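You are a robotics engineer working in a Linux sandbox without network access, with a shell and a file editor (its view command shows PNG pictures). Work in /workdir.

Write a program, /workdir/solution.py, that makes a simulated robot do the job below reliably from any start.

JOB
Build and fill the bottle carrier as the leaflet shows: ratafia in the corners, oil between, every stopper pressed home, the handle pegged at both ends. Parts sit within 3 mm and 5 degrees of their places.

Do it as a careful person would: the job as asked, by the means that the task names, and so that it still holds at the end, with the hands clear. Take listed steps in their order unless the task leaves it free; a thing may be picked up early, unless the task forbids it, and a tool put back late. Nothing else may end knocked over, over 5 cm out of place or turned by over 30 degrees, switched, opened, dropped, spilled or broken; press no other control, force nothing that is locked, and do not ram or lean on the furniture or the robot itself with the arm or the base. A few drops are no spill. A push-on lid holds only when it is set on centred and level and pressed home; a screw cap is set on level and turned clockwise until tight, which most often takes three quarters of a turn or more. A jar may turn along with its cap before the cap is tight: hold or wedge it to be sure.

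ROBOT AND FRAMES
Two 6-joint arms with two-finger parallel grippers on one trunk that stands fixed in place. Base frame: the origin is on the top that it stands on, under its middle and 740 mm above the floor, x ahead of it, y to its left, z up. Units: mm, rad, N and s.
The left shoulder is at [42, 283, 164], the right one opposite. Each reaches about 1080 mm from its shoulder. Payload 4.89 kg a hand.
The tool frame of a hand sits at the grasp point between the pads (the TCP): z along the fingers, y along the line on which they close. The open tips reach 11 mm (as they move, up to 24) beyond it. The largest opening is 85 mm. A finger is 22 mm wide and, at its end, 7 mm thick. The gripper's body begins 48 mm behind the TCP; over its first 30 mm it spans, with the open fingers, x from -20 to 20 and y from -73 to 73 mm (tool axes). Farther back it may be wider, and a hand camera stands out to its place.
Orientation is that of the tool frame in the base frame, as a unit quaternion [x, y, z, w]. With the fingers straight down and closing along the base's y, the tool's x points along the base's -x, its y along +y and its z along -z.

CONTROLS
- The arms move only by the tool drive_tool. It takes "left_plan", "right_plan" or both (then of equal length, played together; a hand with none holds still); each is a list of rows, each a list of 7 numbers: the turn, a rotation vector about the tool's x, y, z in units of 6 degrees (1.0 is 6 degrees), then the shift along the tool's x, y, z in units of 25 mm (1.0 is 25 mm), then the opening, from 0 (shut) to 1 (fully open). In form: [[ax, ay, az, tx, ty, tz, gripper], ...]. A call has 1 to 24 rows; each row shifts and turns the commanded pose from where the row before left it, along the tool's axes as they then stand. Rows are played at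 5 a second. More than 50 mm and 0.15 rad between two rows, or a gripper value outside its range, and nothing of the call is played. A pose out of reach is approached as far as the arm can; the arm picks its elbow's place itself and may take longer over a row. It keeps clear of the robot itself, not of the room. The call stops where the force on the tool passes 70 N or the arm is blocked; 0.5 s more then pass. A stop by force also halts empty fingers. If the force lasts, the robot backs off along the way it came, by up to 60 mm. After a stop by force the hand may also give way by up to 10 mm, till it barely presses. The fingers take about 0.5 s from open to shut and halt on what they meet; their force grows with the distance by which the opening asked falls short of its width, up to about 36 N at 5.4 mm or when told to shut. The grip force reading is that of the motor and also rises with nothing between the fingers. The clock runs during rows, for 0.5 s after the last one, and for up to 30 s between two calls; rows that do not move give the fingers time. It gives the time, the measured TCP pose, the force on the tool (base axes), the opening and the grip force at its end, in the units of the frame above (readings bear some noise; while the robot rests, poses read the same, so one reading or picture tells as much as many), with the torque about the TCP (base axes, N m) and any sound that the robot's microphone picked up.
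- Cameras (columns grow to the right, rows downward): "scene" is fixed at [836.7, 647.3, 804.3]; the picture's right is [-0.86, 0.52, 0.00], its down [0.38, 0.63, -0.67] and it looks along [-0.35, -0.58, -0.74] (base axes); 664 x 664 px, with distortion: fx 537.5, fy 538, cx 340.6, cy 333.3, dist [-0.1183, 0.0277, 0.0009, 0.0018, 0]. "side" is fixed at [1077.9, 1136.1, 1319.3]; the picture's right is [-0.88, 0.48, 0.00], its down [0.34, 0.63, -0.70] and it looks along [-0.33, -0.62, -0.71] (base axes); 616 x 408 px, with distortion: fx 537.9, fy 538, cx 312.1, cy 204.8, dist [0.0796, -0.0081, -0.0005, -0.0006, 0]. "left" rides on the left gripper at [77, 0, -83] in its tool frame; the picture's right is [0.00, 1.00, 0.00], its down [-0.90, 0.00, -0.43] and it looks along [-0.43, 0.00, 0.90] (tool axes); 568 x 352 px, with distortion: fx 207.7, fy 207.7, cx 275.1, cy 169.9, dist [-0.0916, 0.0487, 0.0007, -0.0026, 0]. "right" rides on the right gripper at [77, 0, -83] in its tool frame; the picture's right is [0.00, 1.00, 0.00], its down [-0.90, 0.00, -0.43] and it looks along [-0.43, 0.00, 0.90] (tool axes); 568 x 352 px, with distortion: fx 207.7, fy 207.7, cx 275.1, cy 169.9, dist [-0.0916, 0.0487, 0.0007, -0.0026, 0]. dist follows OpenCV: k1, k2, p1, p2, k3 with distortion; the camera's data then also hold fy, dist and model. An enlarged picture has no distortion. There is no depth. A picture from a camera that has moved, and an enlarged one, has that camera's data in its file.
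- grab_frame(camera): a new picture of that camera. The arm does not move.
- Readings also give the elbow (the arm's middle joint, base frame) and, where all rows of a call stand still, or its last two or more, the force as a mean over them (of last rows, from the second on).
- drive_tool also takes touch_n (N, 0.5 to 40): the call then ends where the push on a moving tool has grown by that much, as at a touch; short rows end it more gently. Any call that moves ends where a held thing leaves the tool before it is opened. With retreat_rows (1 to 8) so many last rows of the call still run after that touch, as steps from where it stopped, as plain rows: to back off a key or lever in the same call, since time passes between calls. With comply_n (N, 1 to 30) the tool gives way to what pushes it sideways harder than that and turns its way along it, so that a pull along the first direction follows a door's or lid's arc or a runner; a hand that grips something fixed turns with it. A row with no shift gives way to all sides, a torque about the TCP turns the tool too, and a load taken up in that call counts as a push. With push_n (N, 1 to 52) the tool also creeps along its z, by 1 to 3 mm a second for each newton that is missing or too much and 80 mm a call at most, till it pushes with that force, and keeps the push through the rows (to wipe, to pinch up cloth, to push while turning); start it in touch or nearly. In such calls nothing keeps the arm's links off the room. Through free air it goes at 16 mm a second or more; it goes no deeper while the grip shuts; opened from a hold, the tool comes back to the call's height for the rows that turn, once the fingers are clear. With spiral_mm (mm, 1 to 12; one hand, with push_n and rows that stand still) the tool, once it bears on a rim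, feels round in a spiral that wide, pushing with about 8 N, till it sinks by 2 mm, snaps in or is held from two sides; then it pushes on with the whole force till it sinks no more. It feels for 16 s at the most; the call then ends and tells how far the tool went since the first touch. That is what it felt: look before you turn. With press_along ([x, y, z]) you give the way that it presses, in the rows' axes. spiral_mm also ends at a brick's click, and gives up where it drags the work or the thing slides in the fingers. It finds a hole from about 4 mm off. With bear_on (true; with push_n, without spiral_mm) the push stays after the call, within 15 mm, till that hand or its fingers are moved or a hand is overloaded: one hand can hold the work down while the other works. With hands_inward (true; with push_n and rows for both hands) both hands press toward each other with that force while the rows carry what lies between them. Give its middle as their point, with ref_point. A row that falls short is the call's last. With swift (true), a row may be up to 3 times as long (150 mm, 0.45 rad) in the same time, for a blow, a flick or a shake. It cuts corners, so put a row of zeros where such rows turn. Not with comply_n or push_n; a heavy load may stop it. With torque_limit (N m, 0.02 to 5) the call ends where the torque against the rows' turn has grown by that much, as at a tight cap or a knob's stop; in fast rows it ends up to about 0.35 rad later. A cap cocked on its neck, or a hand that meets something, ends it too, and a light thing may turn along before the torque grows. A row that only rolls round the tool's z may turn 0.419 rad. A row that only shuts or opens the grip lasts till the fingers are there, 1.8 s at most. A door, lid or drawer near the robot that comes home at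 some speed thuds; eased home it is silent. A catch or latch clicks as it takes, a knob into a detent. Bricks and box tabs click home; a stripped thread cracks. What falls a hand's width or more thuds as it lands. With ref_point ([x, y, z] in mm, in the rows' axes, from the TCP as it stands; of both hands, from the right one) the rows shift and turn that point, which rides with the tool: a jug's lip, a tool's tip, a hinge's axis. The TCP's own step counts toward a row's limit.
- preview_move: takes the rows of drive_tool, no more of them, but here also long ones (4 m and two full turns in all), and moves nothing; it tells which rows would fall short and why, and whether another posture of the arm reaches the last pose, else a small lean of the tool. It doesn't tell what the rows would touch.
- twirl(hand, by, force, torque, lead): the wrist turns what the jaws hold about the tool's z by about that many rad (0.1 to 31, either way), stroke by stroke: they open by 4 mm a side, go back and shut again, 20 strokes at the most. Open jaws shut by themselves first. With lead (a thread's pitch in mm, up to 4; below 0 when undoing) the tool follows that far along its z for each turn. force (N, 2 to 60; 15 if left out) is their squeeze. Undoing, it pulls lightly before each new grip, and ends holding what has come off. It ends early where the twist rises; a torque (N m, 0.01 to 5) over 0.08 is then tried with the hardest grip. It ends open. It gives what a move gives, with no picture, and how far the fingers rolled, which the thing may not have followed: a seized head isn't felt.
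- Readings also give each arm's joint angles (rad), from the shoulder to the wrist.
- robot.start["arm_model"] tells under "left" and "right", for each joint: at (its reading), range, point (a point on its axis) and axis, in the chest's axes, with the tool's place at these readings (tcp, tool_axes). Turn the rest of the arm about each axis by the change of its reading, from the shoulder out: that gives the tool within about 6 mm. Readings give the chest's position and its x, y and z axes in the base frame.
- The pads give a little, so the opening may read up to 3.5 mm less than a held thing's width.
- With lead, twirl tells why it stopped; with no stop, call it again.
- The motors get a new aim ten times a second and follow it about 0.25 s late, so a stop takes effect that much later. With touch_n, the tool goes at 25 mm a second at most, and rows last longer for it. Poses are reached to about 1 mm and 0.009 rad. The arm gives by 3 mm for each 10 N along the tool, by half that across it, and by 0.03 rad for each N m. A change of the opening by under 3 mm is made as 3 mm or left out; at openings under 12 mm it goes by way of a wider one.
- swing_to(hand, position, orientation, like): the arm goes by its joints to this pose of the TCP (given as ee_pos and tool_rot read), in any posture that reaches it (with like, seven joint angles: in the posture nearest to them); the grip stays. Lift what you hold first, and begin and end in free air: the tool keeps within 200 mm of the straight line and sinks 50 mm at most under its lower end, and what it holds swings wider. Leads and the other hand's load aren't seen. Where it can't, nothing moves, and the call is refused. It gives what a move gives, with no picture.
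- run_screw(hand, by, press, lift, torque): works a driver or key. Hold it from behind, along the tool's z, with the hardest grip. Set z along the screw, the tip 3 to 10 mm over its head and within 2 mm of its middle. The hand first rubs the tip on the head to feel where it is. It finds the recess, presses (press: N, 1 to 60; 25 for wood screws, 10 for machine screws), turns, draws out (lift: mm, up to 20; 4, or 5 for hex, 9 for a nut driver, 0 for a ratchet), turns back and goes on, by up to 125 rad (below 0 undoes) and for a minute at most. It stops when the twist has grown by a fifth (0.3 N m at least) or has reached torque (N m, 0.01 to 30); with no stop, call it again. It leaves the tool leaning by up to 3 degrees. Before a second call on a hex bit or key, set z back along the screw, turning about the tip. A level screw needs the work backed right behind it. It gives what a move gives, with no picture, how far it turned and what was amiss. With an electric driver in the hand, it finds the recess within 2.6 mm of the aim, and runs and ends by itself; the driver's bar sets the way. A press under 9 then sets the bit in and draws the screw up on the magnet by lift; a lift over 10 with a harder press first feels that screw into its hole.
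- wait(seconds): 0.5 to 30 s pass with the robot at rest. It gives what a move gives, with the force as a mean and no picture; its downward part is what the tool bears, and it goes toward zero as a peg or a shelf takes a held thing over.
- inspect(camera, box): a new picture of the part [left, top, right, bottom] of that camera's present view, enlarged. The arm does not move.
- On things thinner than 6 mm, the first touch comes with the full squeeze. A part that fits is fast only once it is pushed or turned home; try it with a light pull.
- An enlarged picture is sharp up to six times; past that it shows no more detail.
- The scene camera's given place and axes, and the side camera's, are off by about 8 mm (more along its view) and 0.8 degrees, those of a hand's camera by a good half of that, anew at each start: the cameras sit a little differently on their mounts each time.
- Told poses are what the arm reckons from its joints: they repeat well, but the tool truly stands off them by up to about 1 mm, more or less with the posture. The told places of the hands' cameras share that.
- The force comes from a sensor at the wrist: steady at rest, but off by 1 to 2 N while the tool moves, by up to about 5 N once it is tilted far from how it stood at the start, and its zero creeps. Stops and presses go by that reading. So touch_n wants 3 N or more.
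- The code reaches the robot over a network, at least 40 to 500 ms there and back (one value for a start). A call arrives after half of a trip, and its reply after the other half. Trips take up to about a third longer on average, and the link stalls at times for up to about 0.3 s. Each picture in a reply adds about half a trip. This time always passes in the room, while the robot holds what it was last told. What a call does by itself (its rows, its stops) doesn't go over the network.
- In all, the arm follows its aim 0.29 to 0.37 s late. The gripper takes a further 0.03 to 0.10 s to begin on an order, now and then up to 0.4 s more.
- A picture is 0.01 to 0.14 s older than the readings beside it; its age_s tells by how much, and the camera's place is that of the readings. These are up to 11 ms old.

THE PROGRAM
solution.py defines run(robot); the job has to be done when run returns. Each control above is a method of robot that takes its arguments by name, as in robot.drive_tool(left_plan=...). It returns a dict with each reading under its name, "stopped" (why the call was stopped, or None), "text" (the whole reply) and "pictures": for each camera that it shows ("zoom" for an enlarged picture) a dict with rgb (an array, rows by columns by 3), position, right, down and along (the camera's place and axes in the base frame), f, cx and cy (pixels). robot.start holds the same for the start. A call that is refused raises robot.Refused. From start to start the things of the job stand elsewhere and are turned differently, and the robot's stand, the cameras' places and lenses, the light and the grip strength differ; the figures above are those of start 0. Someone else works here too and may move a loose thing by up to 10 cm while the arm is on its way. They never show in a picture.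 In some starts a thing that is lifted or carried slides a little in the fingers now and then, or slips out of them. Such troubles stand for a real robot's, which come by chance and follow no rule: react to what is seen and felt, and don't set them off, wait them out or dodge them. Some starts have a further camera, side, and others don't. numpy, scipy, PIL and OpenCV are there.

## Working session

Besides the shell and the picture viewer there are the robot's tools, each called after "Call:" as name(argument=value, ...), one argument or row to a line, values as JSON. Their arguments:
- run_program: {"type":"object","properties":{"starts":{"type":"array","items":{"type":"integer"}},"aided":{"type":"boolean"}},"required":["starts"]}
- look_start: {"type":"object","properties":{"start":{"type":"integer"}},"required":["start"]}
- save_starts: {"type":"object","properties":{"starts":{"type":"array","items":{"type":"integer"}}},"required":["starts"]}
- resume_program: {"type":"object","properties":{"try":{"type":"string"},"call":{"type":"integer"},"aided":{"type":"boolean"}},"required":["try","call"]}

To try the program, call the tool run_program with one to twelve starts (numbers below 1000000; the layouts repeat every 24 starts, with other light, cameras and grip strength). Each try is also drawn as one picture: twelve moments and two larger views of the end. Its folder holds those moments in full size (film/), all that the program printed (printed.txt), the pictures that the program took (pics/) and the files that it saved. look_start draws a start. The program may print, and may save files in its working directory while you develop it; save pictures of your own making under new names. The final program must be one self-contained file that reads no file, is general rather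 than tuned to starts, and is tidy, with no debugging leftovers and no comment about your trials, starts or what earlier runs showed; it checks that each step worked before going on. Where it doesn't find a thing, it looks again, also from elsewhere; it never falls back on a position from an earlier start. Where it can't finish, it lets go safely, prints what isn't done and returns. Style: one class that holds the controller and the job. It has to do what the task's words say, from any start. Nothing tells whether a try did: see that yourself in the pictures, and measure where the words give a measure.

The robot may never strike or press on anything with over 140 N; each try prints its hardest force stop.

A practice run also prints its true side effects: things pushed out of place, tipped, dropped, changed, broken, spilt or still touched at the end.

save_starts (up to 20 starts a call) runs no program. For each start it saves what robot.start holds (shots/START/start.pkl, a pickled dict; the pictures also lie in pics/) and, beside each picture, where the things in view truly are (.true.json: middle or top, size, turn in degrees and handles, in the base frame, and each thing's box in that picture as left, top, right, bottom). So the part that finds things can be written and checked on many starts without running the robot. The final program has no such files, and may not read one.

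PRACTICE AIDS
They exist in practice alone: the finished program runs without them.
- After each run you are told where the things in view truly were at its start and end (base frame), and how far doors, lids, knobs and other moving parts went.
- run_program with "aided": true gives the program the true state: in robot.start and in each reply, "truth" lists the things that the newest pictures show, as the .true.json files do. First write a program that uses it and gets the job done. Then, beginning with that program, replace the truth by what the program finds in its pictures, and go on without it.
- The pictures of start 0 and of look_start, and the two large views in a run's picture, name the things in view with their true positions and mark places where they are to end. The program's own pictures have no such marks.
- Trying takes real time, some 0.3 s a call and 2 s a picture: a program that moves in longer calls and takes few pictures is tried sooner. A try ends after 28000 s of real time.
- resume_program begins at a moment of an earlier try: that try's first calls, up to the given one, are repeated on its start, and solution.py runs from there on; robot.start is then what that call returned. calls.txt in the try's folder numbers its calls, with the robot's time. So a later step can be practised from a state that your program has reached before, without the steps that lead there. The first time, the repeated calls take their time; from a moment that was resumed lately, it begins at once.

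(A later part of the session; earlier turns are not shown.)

Call:
run_program(
  starts=[171,172,173,174,176,177,178,179],
)

```text
start 171: the program ran to its end; ended at 1144 s after 495 calls; force stops 0; side effects: none; picture: runs/054_start171/film.png
truly, at the start (base frame, mm): wooden bottle carrier middle [438.0, 37.0, 29.0], turned 93.0 degrees; long divider middle [365.0, -185.0, 37.0], turned 83.0 degrees; short divider middle [454.0, -196.0, 37.0], turned 83.0 degrees; short divider middle [410.0, -190.0, 37.0], turned 83.0 degrees; small ratafia bottle middle [584.0, -93.0, 63.0], turned -86.0 degrees; small oil bottle middle [519.0, -201.0, 63.0], turned 101.0 degrees; small ratafia bottle middle [532.0, -291.0, 63.0], turned 94.0 degrees; small ratafia bottle middle [498.0, 220.0, 63.0], turned 105.0 degrees; small oil bottle middle [480.0, 348.0, 63.0], turned 89.0 degrees; small ratafia bottle middle [611.0, 246.0, 63.0], turned 83.0 degrees; carrier handle middle [464.0, 475.0, 100.0], turned 178.0 degrees; handle peg middle [615.0, 45.0, 9.0], turned -90.0 degrees; handle peg middle [559.0, 111.0, 9.0], turned -84.0 degrees; cork stopper middle [368.0, 191.0, 21.0], turned 75.0 degrees; cork stopper middle [381.0, 237.0, 21.0], turned 75.0 degrees; cork stopper middle [393.0, 284.0, 21.0], turned 75.0 degrees
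truly, at the end (base frame, mm): wooden bottle carrier middle [438.0, 42.0, 29.0], turned 93.0 degrees; long divider middle [438.0, 42.0, 31.0], turned 93.0 degrees; short divider middle [439.0, 15.0, 31.0], turned -177.0 degrees; short divider middle [437.0, 68.0, 31.0], turned 3.0 degrees; small ratafia bottle middle [467.0, -11.0, 69.0], turned -113.0 degrees; small oil bottle middle [463.0, 43.0, 69.0], turned 134.0 degrees; small ratafia bottle middle [462.0, 97.0, 69.0], turned 97.0 degrees; small ratafia bottle middle [415.0, -13.0, 69.0], turned 49.0 degrees; small oil bottle middle [412.0, 41.0, 69.0], turned 61.0 degrees; small ratafia bottle middle [409.0, 94.0, 69.0], turned 26.0 degrees; carrier handle middle [438.0, 42.0, 100.0], turned 93.0 degrees; handle peg middle [433.0, 142.0, 35.0], turned 93.0 degrees; handle peg middle [443.0, -59.0, 35.0], turned -87.0 degrees; cork stopper middle [467.0, -11.0, 132.0], turned 78.0 degrees; cork stopper middle [415.0, -13.0, 132.0], turned -12.0 degrees; cork stopper middle [412.0, 41.0, 132.0], turned 138.0 degrees
The carrier is built and filled.

start 172: the program ran to its end; ended at 1284 s after 562 calls; force stops 0; side effects: none; picture: runs/054_start172/film.png
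truly, at the start (base frame, mm): wooden bottle carrier middle [435.0, -54.0, 29.0], turned 67.0 degrees; long divider middle [309.0, -321.0, 37.0], turned 116.0 degrees; short divider middle [390.0, -282.0, 37.0], turned 116.0 degrees; short divider middle [350.0, -302.0, 37.0], turned 116.0 degrees; small ratafia bottle middle [568.0, -223.0, 63.0], turned 97.0 degrees; small oil bottle middle [603.0, -295.0, 63.0], turned 52.0 degrees; small ratafia bottle middle [556.0, -406.0, 63.0], turned 77.0 degrees; small ratafia bottle middle [503.0, 125.0, 63.0], turned 126.0 degrees; small oil bottle middle [533.0, 245.0, 63.0], turned 113.0 degrees; small ratafia bottle middle [598.0, 119.0, 63.0], turned 35.0 degrees; carrier handle middle [420.0, 365.0, 100.0], turned 177.0 degrees; handle peg middle [589.0, -133.0, 9.0], turned 46.0 degrees; handle peg middle [580.0, 28.0, 9.0], turned 73.0 degrees; cork stopper middle [426.0, 149.0, 21.0], turned 87.0 degrees; cork stopper middle [428.0, 197.0, 21.0], turned 87.0 degrees; cork stopper middle [430.0, 245.0, 21.0], turned 87.0 degrees
truly, at the end (base frame, mm): wooden bottle carrier middle [437.0, -53.0, 29.0], turned 67.0 degrees; long divider middle [437.0, -52.0, 31.0], turned -113.0 degrees; short divider middle [447.0, -28.0, 31.0], turned 157.0 degrees; short divider middle [426.0, -77.0, 31.0], turned 157.0 degrees; small ratafia bottle middle [433.0, 7.0, 69.0], turned 134.0 degrees; small oil bottle middle [413.0, -43.0, 69.0], turned 88.0 degrees; small ratafia bottle middle [482.0, -15.0, 69.0], turned 141.0 degrees; small ratafia bottle middle [441.0, -111.0, 69.0], turned 103.0 degrees; small oil bottle middle [461.0, -63.0, 69.0], turned 90.0 degrees; small ratafia bottle middle [392.0, -91.0, 69.0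], turned 46.0 degrees; carrier handle middle [437.0, -53.0, 100.0], turned 67.0 degrees; handle peg middle [397.0, -146.0, 35.0], turned -113.0 degrees; handle peg middle [476.0, 39.0, 35.0], turned 67.0 degrees; cork stopper middle [482.0, -15.0, 132.0], turned 34.0 degrees; cork stopper middle [433.0, 7.0, 132.0], turned -26.0 degrees; cork stopper middle [413.0, -43.0, 132.0], turned -26.0 degrees
Trouble: the carrier is not where it should be
The carrier is built and filled.

start 173: the program ran to its end; ended at 1083 s after 497 calls; force stops 0; side effects: none; picture: runs/054_start173/film.png
truly, at the start (base frame, mm): wooden bottle carrier middle [466.0, -29.0, 29.0], turned 92.0 degrees; long divider middle [364.0, -240.0, 37.0], turned 91.0 degrees; short divider middle [454.0, -239.0, 37.0], turned 91.0 degrees; short divider middle [409.0, -239.0, 37.0], turned 91.0 degrees; small ratafia bottle middle [599.0, -197.0, 63.0], turned 90.0 degrees; small oil bottle middle [518.0, -236.0, 63.0], turned 138.0 degrees; small ratafia bottle middle [608.0, -404.0, 63.0], turned 49.0 degrees; small ratafia bottle middle [654.0, 1.0, 63.0], turned -142.0 degrees; small oil bottle middle [501.0, 216.0, 63.0], turned 111.0 degrees; small ratafia bottle middle [613.0, 175.0, 63.0], turned 101.0 degrees; carrier handle middle [501.0, 368.0, 100.0], turned 161.0 degrees; handle peg middle [609.0, -90.0, 9.0], turned 12.0 degrees; handle peg middle [587.0, 54.0, 9.0], turned 91.0 degrees; cork stopper middle [417.0, 163.0, 21.0], turned 95.0 degrees; cork stopper middle [413.0, 211.0, 21.0], turned 95.0 degrees; cork stopper middle [409.0, 259.0, 21.0], turned 95.0 degrees
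truly, at the end (base frame, mm): wooden bottle carrier middle [465.0, -29.0, 29.0], turned 93.0 degrees; long divider middle [465.0, -29.0, 31.0], turned 92.0 degrees; short divider middle [467.0, -56.0, 31.0], turned -177.0 degrees; short divider middle [464.0, -3.0, 31.0], turned -178.0 degrees; small ratafia bottle middle [489.0, 25.0, 69.0], turned -178.0 degrees; small oil bottle middle [440.0, -30.0, 69.0], turned 171.0 degrees; small ratafia bottle middle [494.0, -82.0, 69.0], turned -158.0 degrees; small ratafia bottle middle [441.0, -83.0, 69.0], turned -109.0 degrees; small oil bottle middle [493.0, -27.0, 69.0], turned 83.0 degrees; small ratafia bottle middle [436.0, 23.0, 69.0], turned 45.0 degrees; carrier handle middle [465.0, -30.0, 100.0], turned 92.0 degrees; handle peg middle [470.0, -129.0, 35.0], turned -87.0 degrees; handle peg middle [462.0, 70.0, 35.0], turned 93.0 degrees; cork stopper middle [489.0, 25.0, 132.0], turned 68.0 degrees; cork stopper middle [436.0, 23.0, 132.0], turned -173.0 degrees; cork stopper middle [440.0, -30.0, 132.0], turned 98.0 degrees
The carrier is built and filled.

start 174: the program ran to its end; ended at 1221 s after 494 calls; force stops 0; side effects: none; picture: runs/054_start174/film.png
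truly, at the start (base frame, mm): wooden bottle carrier middle [473.0, -54.0, 29.0], turned 87.0 degrees; long divider middle [342.0, -251.0, 37.0], turned 74.0 degrees; short divider middle [428.0, -276.0, 37.0], turned 74.0 degrees; short divider middle [385.0, -263.0, 37.0], turned 74.0 degrees; small ratafia bottle middle [531.0, -207.0, 63.0], turned -62.0 degrees; small oil bottle middle [620.0, -279.0, 63.0], turned -124.0 degrees; small ratafia bottle middle [566.0, -366.0, 63.0], turned 73.0 degrees; small ratafia bottle middle [521.0, 97.0, 63.0], turned 96.0 degrees; small oil bottle middle [522.0, 168.0, 63.0], turned 113.0 degrees; small ratafia bottle middle [612.0, 108.0, 63.0], turned 138.0 degrees; carrier handle middle [417.0, 363.0, 100.0], turned 153.0 degrees; handle peg middle [637.0, -195.0, 9.0], turned 63.0 degrees; handle peg middle [571.0, -12.0, 9.0], turned 100.0 degrees; cork stopper middle [453.0, 114.0, 21.0], turned 90.0 degrees; cork stopper middle [453.0, 162.0, 21.0], turned 90.0 degrees; cork stopper middle [453.0, 210.0, 21.0], turned 90.0 degrees
truly, at the end (base frame, mm): wooden bottle carrier middle [472.0, -52.0, 29.0], turned 88.0 degrees; long divider middle [472.0, -52.0, 31.0], turned 88.0 degrees; short divider middle [471.0, -78.0, 31.0], turned -2.0 degrees; short divider middle [474.0, -25.0, 31.0], turned -2.0 degrees; small ratafia bottle middle [447.0, 2.0, 69.0], turned -5.0 degrees; small oil bottle middle [499.0, -53.0, 69.0], turned -66.0 degrees; small ratafia bottle middle [497.0, -105.0, 69.0], turned -138.0 degrees; small ratafia bottle middle [444.0, -103.0, 69.0], turned 94.0 degrees; small oil bottle middle [446.0, -50.0, 69.0], turned 80.0 degrees; small ratafia bottle middle [502.0, 0.0, 69.0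], turned 76.0 degrees; carrier handle middle [472.0, -52.0, 100.0], turned 88.0 degrees; handle peg middle [476.0, 48.0, 35.0], turned 87.0 degrees; handle peg middle [468.0, -151.0, 35.0], turned -92.0 degrees; cork stopper middle [444.0, -103.0, 132.0], turned 59.0 degrees; cork stopper middle [447.0, 2.0, 132.0], turned 28.0 degrees; cork stopper middle [499.0, -53.0, 132.0], turned 89.0 degrees
The carrier is built and filled.

start 176: the program ran to its end; ended at 1130 s after 516 calls; force stops 0; side effects: none; picture: runs/054_start176/film.png
truly, at the start (base frame, mm): wooden bottle carrier middle [483.0, -8.0, 29.0], turned 73.0 degrees; long divider middle [351.0, -234.0, 37.0], turned 96.0 degrees; short divider middle [441.0, -225.0, 37.0], turned 96.0 degrees; short divider middle [396.0, -230.0, 37.0], turned 96.0 degrees; small ratafia bottle middle [573.0, -170.0, 63.0], turned -22.0 degrees; small oil bottle middle [646.0, -185.0, 63.0], turned 84.0 degrees; small ratafia bottle middle [568.0, -326.0, 63.0], turned 122.0 degrees; small ratafia bottle middle [493.0, 178.0, 63.0], turned 104.0 degrees; small oil bottle middle [585.0, 279.0, 63.0], turned 102.0 degrees; small ratafia bottle middle [482.0, 246.0, 63.0], turned 89.0 degrees; carrier handle middle [462.0, 415.0, 100.0], turned 164.0 degrees; handle peg middle [618.0, -54.0, 9.0], turned -53.0 degrees; handle peg middle [639.0, 65.0, 9.0], turned 84.0 degrees; cork stopper middle [405.0, 207.0, 21.0], turned 84.0 degrees; cork stopper middle [410.0, 255.0, 21.0], turned 84.0 degrees; cork stopper middle [416.0, 302.0, 21.0], turned 84.0 degrees
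truly, at the end (base frame, mm): wooden bottle carrier middle [483.0, -7.0, 29.0], turned 53.0 degrees; long divider middle [483.0, -6.0, 31.0], turned 53.0 degrees; short divider middle [499.0, 15.0, 31.0], turned -37.0 degrees; short divider middle [467.0, -28.0, 31.0], turned -37.0 degrees; small ratafia bottle middle [431.0, -32.0, 69.0], turned -94.0 degrees; small oil bottle middle [504.0, -22.0, 69.0], turned 107.0 degrees; small ratafia bottle middle [472.0, -65.0, 69.0], turned 175.0 degrees; small ratafia bottle middle [537.0, 20.0, 69.0], turned 68.0 degrees; small oil bottle middle [462.0, 10.0, 69.0], turned 66.0 degrees; small ratafia bottle middle [494.0, 52.0, 69.0], turned 111.0 degrees; carrier handle middle [483.0, -7.0, 100.0], turned -127.0 degrees; handle peg middle [423.0, -86.0, 35.0], turned -127.0 degrees; handle peg middle [544.0, 73.0, 35.0], turned 53.0 degrees; cork stopper middle [431.0, -32.0, 132.0], turned 17.0 degrees; cork stopper middle [537.0, 20.0, 132.0], turned -42.0 degrees; cork stopper middle [462.0, 10.0, 132.0], turned 16.0 degrees
The carrier is built and filled.

start 177: the program ran to its end; ended at 1156 s after 515 calls; force stops 0; side effects: none; picture: runs/054_start177/film.png
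truly, at the start (base frame, mm): wooden bottle carrier middle [430.0, -53.0, 29.0], turned 80.0 degrees; long divider middle [391.0, -261.0, 37.0], turned 98.0 degrees; short divider middle [480.0, -248.0, 37.0], turned 98.0 degrees; short divider middle [436.0, -255.0, 37.0], turned 98.0 degrees; small ratafia bottle middle [572.0, -212.0, 63.0], turned 102.0 degrees; small oil bottle middle [612.0, -281.0, 63.0], turned 76.0 degrees; small ratafia bottle middle [593.0, -378.0, 63.0], turned 117.0 degrees; small ratafia bottle middle [494.0, 105.0, 63.0], turned -11.0 degrees; small oil bottle middle [587.0, 241.0, 63.0], turned -145.0 degrees; small ratafia bottle middle [475.0, 249.0, 63.0], turned 93.0 degrees; carrier handle middle [429.0, 368.0, 100.0], turned -175.0 degrees; handle peg middle [656.0, -30.0, 9.0], turned -124.0 degrees; handle peg middle [618.0, 45.0, 9.0], turned 106.0 degrees; cork stopper middle [404.0, 140.0, 21.0], turned 86.0 degrees; cork stopper middle [407.0, 188.0, 21.0], turned 86.0 degrees; cork stopper middle [410.0, 235.0, 21.0], turned 86.0 degrees
truly, at the end (base frame, mm): wooden bottle carrier middle [431.0, -53.0, 29.0], turned 80.0 degrees; long divider middle [432.0, -53.0, 31.0], turned -100.0 degrees; short divider middle [427.0, -79.0, 31.0], turned 170.0 degrees; short divider middle [436.0, -27.0, 31.0], turned 170.0 degrees; small ratafia bottle middle [466.0, -5.0, 69.0], turned 93.0 degrees; small oil bottle middle [405.0, -49.0, 69.0], turned 94.0 degrees; small ratafia bottle middle [447.0, -110.0, 69.0], turned -133.0 degrees; small ratafia bottle middle [396.0, -100.0, 69.0], turned -21.0 degrees; small oil bottle middle [457.0, -57.0, 69.0], turned 175.0 degrees; small ratafia bottle middle [416.0, 4.0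, 69.0], turned 23.0 degrees; carrier handle middle [431.0, -53.0, 100.0], turned 80.0 degrees; handle peg middle [414.0, -151.0, 35.0], turned -100.0 degrees; handle peg middle [449.0, 45.0, 35.0], turned 80.0 degrees; cork stopper middle [466.0, -5.0, 132.0], turned 45.0 degrees; cork stopper middle [416.0, 4.0, 132.0], turned -14.0 degrees; cork stopper middle [405.0, -49.0, 132.0], turned -15.0 degrees
The carrier is built and filled.

start 178: the simulator could not run this start; take another

start 179: the program ran to its end; ended at 1509 s after 634 calls; force stops 0; side effects: none; picture: runs/054_start179/film.png
truly, at the start (base frame, mm): wooden bottle carrier middle [432.0, -25.0, 29.0], turned 93.0 degrees; long divider middle [349.0, -270.0, 37.0], turned 94.0 degrees; short divider middle [439.0, -265.0, 37.0], turned 94.0 degrees; short divider middle [394.0, -267.0, 37.0], turned 94.0 degrees; small ratafia bottle middle [645.0, -99.0, 63.0], turned 99.0 degrees; small oil bottle middle [609.0, -247.0, 63.0], turned 61.0 degrees; small ratafia bottle middle [501.0, -334.0, 63.0], turned 118.0 degrees; small ratafia bottle middle [528.0, 144.0, 63.0], turned 92.0 degrees; small oil bottle middle [512.0, 220.0, 63.0], turned -154.0 degrees; small ratafia bottle middle [620.0, 152.0, 63.0], turned -106.0 degrees; carrier handle middle [365.0, 389.0, 100.0], turned -178.0 degrees; handle peg middle [658.0, -28.0, 9.0], turned -65.0 degrees; handle peg middle [651.0, 71.0, 9.0], turned 58.0 degrees; cork stopper middle [406.0, 122.0, 21.0], turned 91.0 degrees; cork stopper middle [405.0, 170.0, 21.0], turned 91.0 degrees; cork stopper middle [404.0, 218.0, 21.0], turned 91.0 degrees
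truly, at the end (base frame, mm): wooden bottle carrier middle [432.0, -25.0, 29.0], turned 93.0 degrees; long divider middle [432.0, -25.0, 31.0], turned -87.0 degrees; short divider middle [433.0, -52.0, 31.0], turned 3.0 degrees; short divider middle [430.0, 1.0, 31.0], turned -177.0 degrees; small ratafia bottle middle [408.0, -79.0, 69.0], turned 133.0 degrees; small oil bottle middle [405.0, -26.0, 69.0], turned 99.0 degrees; small ratafia bottle middle [401.0, 27.0, 69.0], turned 178.0 degrees; small ratafia bottle middle [463.0, -77.0, 69.0], turned 35.0 degrees; small oil bottle middle [458.0, -24.0, 69.0], turned -180.0 degrees; small ratafia bottle middle [456.0, 29.0, 69.0], turned 167.0 degrees; carrier handle middle [335.0, 402.0, 17.0], turned 163.0 degrees; handle peg middle [658.0, -28.0, 9.0], turned -65.0 degrees; handle peg middle [651.0, 71.0, 9.0], turned 58.0 degrees; cork stopper middle [408.0, -79.0, 132.0], turned 95.0 degrees; cork stopper middle [401.0, 27.0, 132.0], turned 65.0 degrees; cork stopper middle [405.0, -26.0, 132.0], turned 96.0 degrees
Trouble: the handle slipped out of the fingers
Trouble: the handle is not where it should be
Trouble: no handle was found within reach
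Trouble: no handle was found within reach
Not done: handle not in place; peg not in place; peg not in place
```

```bash
cd /workdir; n=$(grep -n "PICK.*handle" runs/054_start179/log.txt | head -1 | cut -d: -f1); tail -n +$n runs/054_start179/log.txt | grep -v "drive left {} w 85.0\|drive right {} w 85.0" | cut -c1-210; cat /tmp/sim_syn.txt | cut -c1-250
```

```text
 931.9 #416 PICK left handle (365.1 387.6 12.0|2.2 t0.0) heading 2 tilt 0 cpu 100
 935.3 #417   drive left {} w 50 -> 50.5 (461.2 -76.7 213.2|133.5 t0.2) F [-0.3 1.0 0.0]  
 938.9 #419   fit92 other [86] sh 0.88 n 188 d [-0.2 1.9 0.0] [0.5 -0.0 -0.1] (364.8 389.4 12.0|2.2 t0.5)
 941.4 #420   settle  [0.02 0.13 0.46] [-0.30 0.00 0.00]
 943.6 #421   drive left {'touch_n': 6} w None -> 50.5 (365.5 388.4 184.3|-177.8 t0.2) F [0.0 0.1 1.3]  
 945.2 #422   settle  [0.13 -0.17 -0.14] [-0.30 0.00 0.00]
 946.9 #423   drive left {} w 0 -> 17.5 (365.0 387.9 184.2|-177.8 t0.2) F [-0.7 0.2 1.7]  
 949.1 #424 CHECK
 951.4 #425 PRINT Trouble: the handle slipped out of the fingers
 951.4 #425 CHECK
1073.4 #477 STOCK False leafle(281.8 -37.1 0.0|9.2 t0.0) carrie(431.1 -25.5 0.0|93.5 t0.0) peg(661.5 -37.9 9.0|114.6 t0.0) peg(656.4 79.6 9.0|-121.5 t0.0)
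1110.7 #489 TRACE fit93 handle [111, 112, 113, 114] cloud 1785 [356.6 293.5 35.2] -> (360.6 391.4 42.3|4.0 t84.5) zz -0.10 sh 0.95 merit 0.78 n 1557 low 14.2
1110.7 #489 CHECK
1110.7 #489 CHECK
1110.7 #489 PICK left handle (360.6 391.4 42.3|4.0 t84.5) heading -86 tilt 44 cpu 129
1129.2 #490   drive left {} w 26 -> 26.5 (410.8 256.0 510.4|-179.7 t0.4) F [-0.1 0.6 0.5]  
1136.2 #493   fit94 other [115] sh 0.88 n 260 d [-0.4 0.2 0.0] [0.0 -0.0 0.3] (368.5 274.5 30.9|0.3 t0.0)
1138.7 #494   settle  [-0.13 -0.29 0.42] [0.29 0.11 -0.05]
1140.9 #495   drive left {'touch_n': 6} w None -> 26.5 (458.1 279.3 48.4|94.5 t43.5) F [0.1 0.0 2.6]  
1140.9 #495   settle  [-0.18 -0.50 0.64] [0.37 0.04 -0.02]
1142.5 #496   drive left {} w 0 -> 8.0 (458.1 279.3 48.5|94.7 t43.5) F [-0.3 -0.1 2.4]  
1144.7 #497 CHECK
1144.7 #497 SETDOWN left (320.6 451.4 0.0|4.0 t0.0)
1159.7 #503   settle [0.4 0.0 -0.2][-0.4 -0.7 0.1][-0.3 0.7 0.0] [-0.21 0.50 0.06] [0.04 0.01 0.10]
1163.3 #504   drive left {'touch_n': 4} w None -> 8.0 (408.5 475.5 117.7|94.5 t52.0) F [-1.5 0.7 1.7] stopped in row 14 (left hand): TOU 
1165.0 #505   drive left {} w 26 -> 26.0 (408.5 475.5 117.6|94.3 t52.0) F [-1.6 1.0 1.4]  
1169.5 #508   fit95 other [116] sh 0.20 n 53 d [7.0 -3.4 -0.1] [0.8 -0.1 -2.5] (327.3 448.7 -0.1|1.6 t0.8)
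1169.5 #508   fit96 other [116] sh 0.29 n 76 d [6.7 -4.0 0.8] [-0.7 0.0 -1.4] (327.2 448.0 0.8|2.6 t0.7)
1169.5 #508 PRINT Trouble: the handle is not where it should be
1169.5 #508 CHECK
1171.9 #509 CHECK
1300.0 #562 STOCK False leafle(281.8 -37.4 0.0|9.2 t0.0) carrie(431.1 -25.6 0.0|93.4 t0.0) peg(661.5 -38.0 9.0|114.1 t0.0) peg(656.4 79.3 9.0|-121.7 t0.0)
1339.1 #572 TRACE fit97 handle [141, 142, 143] cloud 1975 [332.3 372.0 27.5] -> (361.0 484.9 17.1|-16.7 t89.8) zz -0.00 sh 0.89 merit 0.73 n 1078 low -0.3
1339.1 #572 CHECK
1339.1 #572 CHECK
1339.1 #572 PRINT Trouble: no handle was found within reach
1339.1 #572 CHECK
1339.1 #572 CHECK
1467.7 #624 STOCK False leafle(281.7 -37.2 0.0|9.2 t0.0) carrie(431.2 -25.5 0.0|93.4 t0.0) peg(661.5 -38.3 9.0|113.5 t0.0) peg(656.5 79.5 9.0|-121.1 t0.0)
1509.0 #634 TRACE fit98 handle [168, 169, 170] cloud 1966 [332.1 372.7 27.3] -> (360.7 484.8 16.6|-16.6 t90.0) zz 0.00 sh 0.89 merit 0.75 n 1077 low -0.1
1509.0 #634 CHECK
1509.0 #634 CHECK
1509.0 #634 PRINT Trouble: no handle was found within reach
1509.0 #634 CHECK
1509.0 #634 CHECK
1509.0 #634 PRINT Not done: handle not in place; peg not in place; peg not in place
24 ok least 10 rows 2745 cpu 70 ['moved peg 0mm -90deg']
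25 ok least 2 rows 2682 cpu 71 ['moved peg 40mm -60deg']
26 ok least 8 rows 2728 cpu 74 ['moved carrier 0mm 20deg', 'moved peg 20mm -30deg']
27 ok least 3 rows 2391 cpu 78 []
29 ok least 4 rows 2625 cpu 77 ['moved carrier 0mm 10deg']
28 ok least 2 rows 2813 cpu 96 ['moved carrier 72mm -10deg', 'moved peg 20mm 0deg', 'moved peg 0mm 30deg']
31 FAIL no clear way for the left hand in fill/put_board/approach/travel seat 2 least -23 rows 570 cpu 17 ['VIEWS 6', 'moved carrier 40mm 0deg', 'ARMHIT right -23 in go/<genexpr> q0.15/-0.68/0.1 bottle h284 a-23 c99']
30 ok least 6 rows 2742 cpu 76 ['moved carrier 0mm 40deg', 'moved peg 20mm -30deg']
32 ok least 13 rows 2592 cpu 68 ['moved peg 20mm 30deg']
33 ok least 9 rows 2675 cpu 73 ['moved peg 0mm 60deg']
34 ok least 5 rows 2551 cpu 78 ['moved carrier 82mm 30deg']
35 ok least 8 rows 2561 cpu 83 ['moved peg 0mm -30deg']
36 ok least 8 rows 2532 cpu 84 []
37 ok least 5 rows 2564 cpu 97 []
39 FAIL no clear way for the right hand in fill/take_for/pick/pick/travel seat 0 least 23 rows 209 cpu 8 ['VIEWS 6', 'moved carrier 28mm 0deg']
38 ok least 9 rows 2638 cpu 87 ['moved peg 0mm -60deg']
40 ok least 8 rows 2583 cpu 98 ['moved peg 20mm 30deg']
41 ok least 1 rows 2921 cpu 108 ['moved carrier 0mm 30deg', 'GUARD left in move/press_cork q0.81/0.48/1.7 walls h463 a1 c99; rival -4', 'moved peg 45mm 60deg', 'moved peg 0mm -30deg']
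42 ok least 10 rows 2734 cpu 92 ['moved carrier 0mm 10deg', 'moved peg 45mm -0deg']
43 ok least 4 rows 2577 cpu 91 ['moved peg 100mm -60deg']
44 ok least 5 rows 2629 cpu 96 ['moved peg 0mm -60deg', 'moved peg 60mm 30deg']
45 FAIL no handle was found within reach in fill/take_for/bring_to_hand seat 15 least 4 rows 2299 cpu 100 ['moved carrier 60mm 10deg']
47 FAIL no clear way for the left hand in fill/put_bottle/approach/travel seat 5 least -14 rows 950 cpu 32 ['VIEWS 6', 'moved carrier 40mm -0deg', 'ARMHIT right -14 in go/<genexpr> q0.16/-0.68/0.1 bottle h283 a-14 c99']
46 ok least 9 rows 2781 cpu 81 ['moved peg 40mm -60deg', 'moved peg 28mm 30deg']
48 FAIL no bottle was found within reach in fill/take_for/bring_to_hand seat 4 least 3 rows 1011 cpu 99 ['moved carrier 20mm 10deg', 'moved bottle 57mm 0deg']
```

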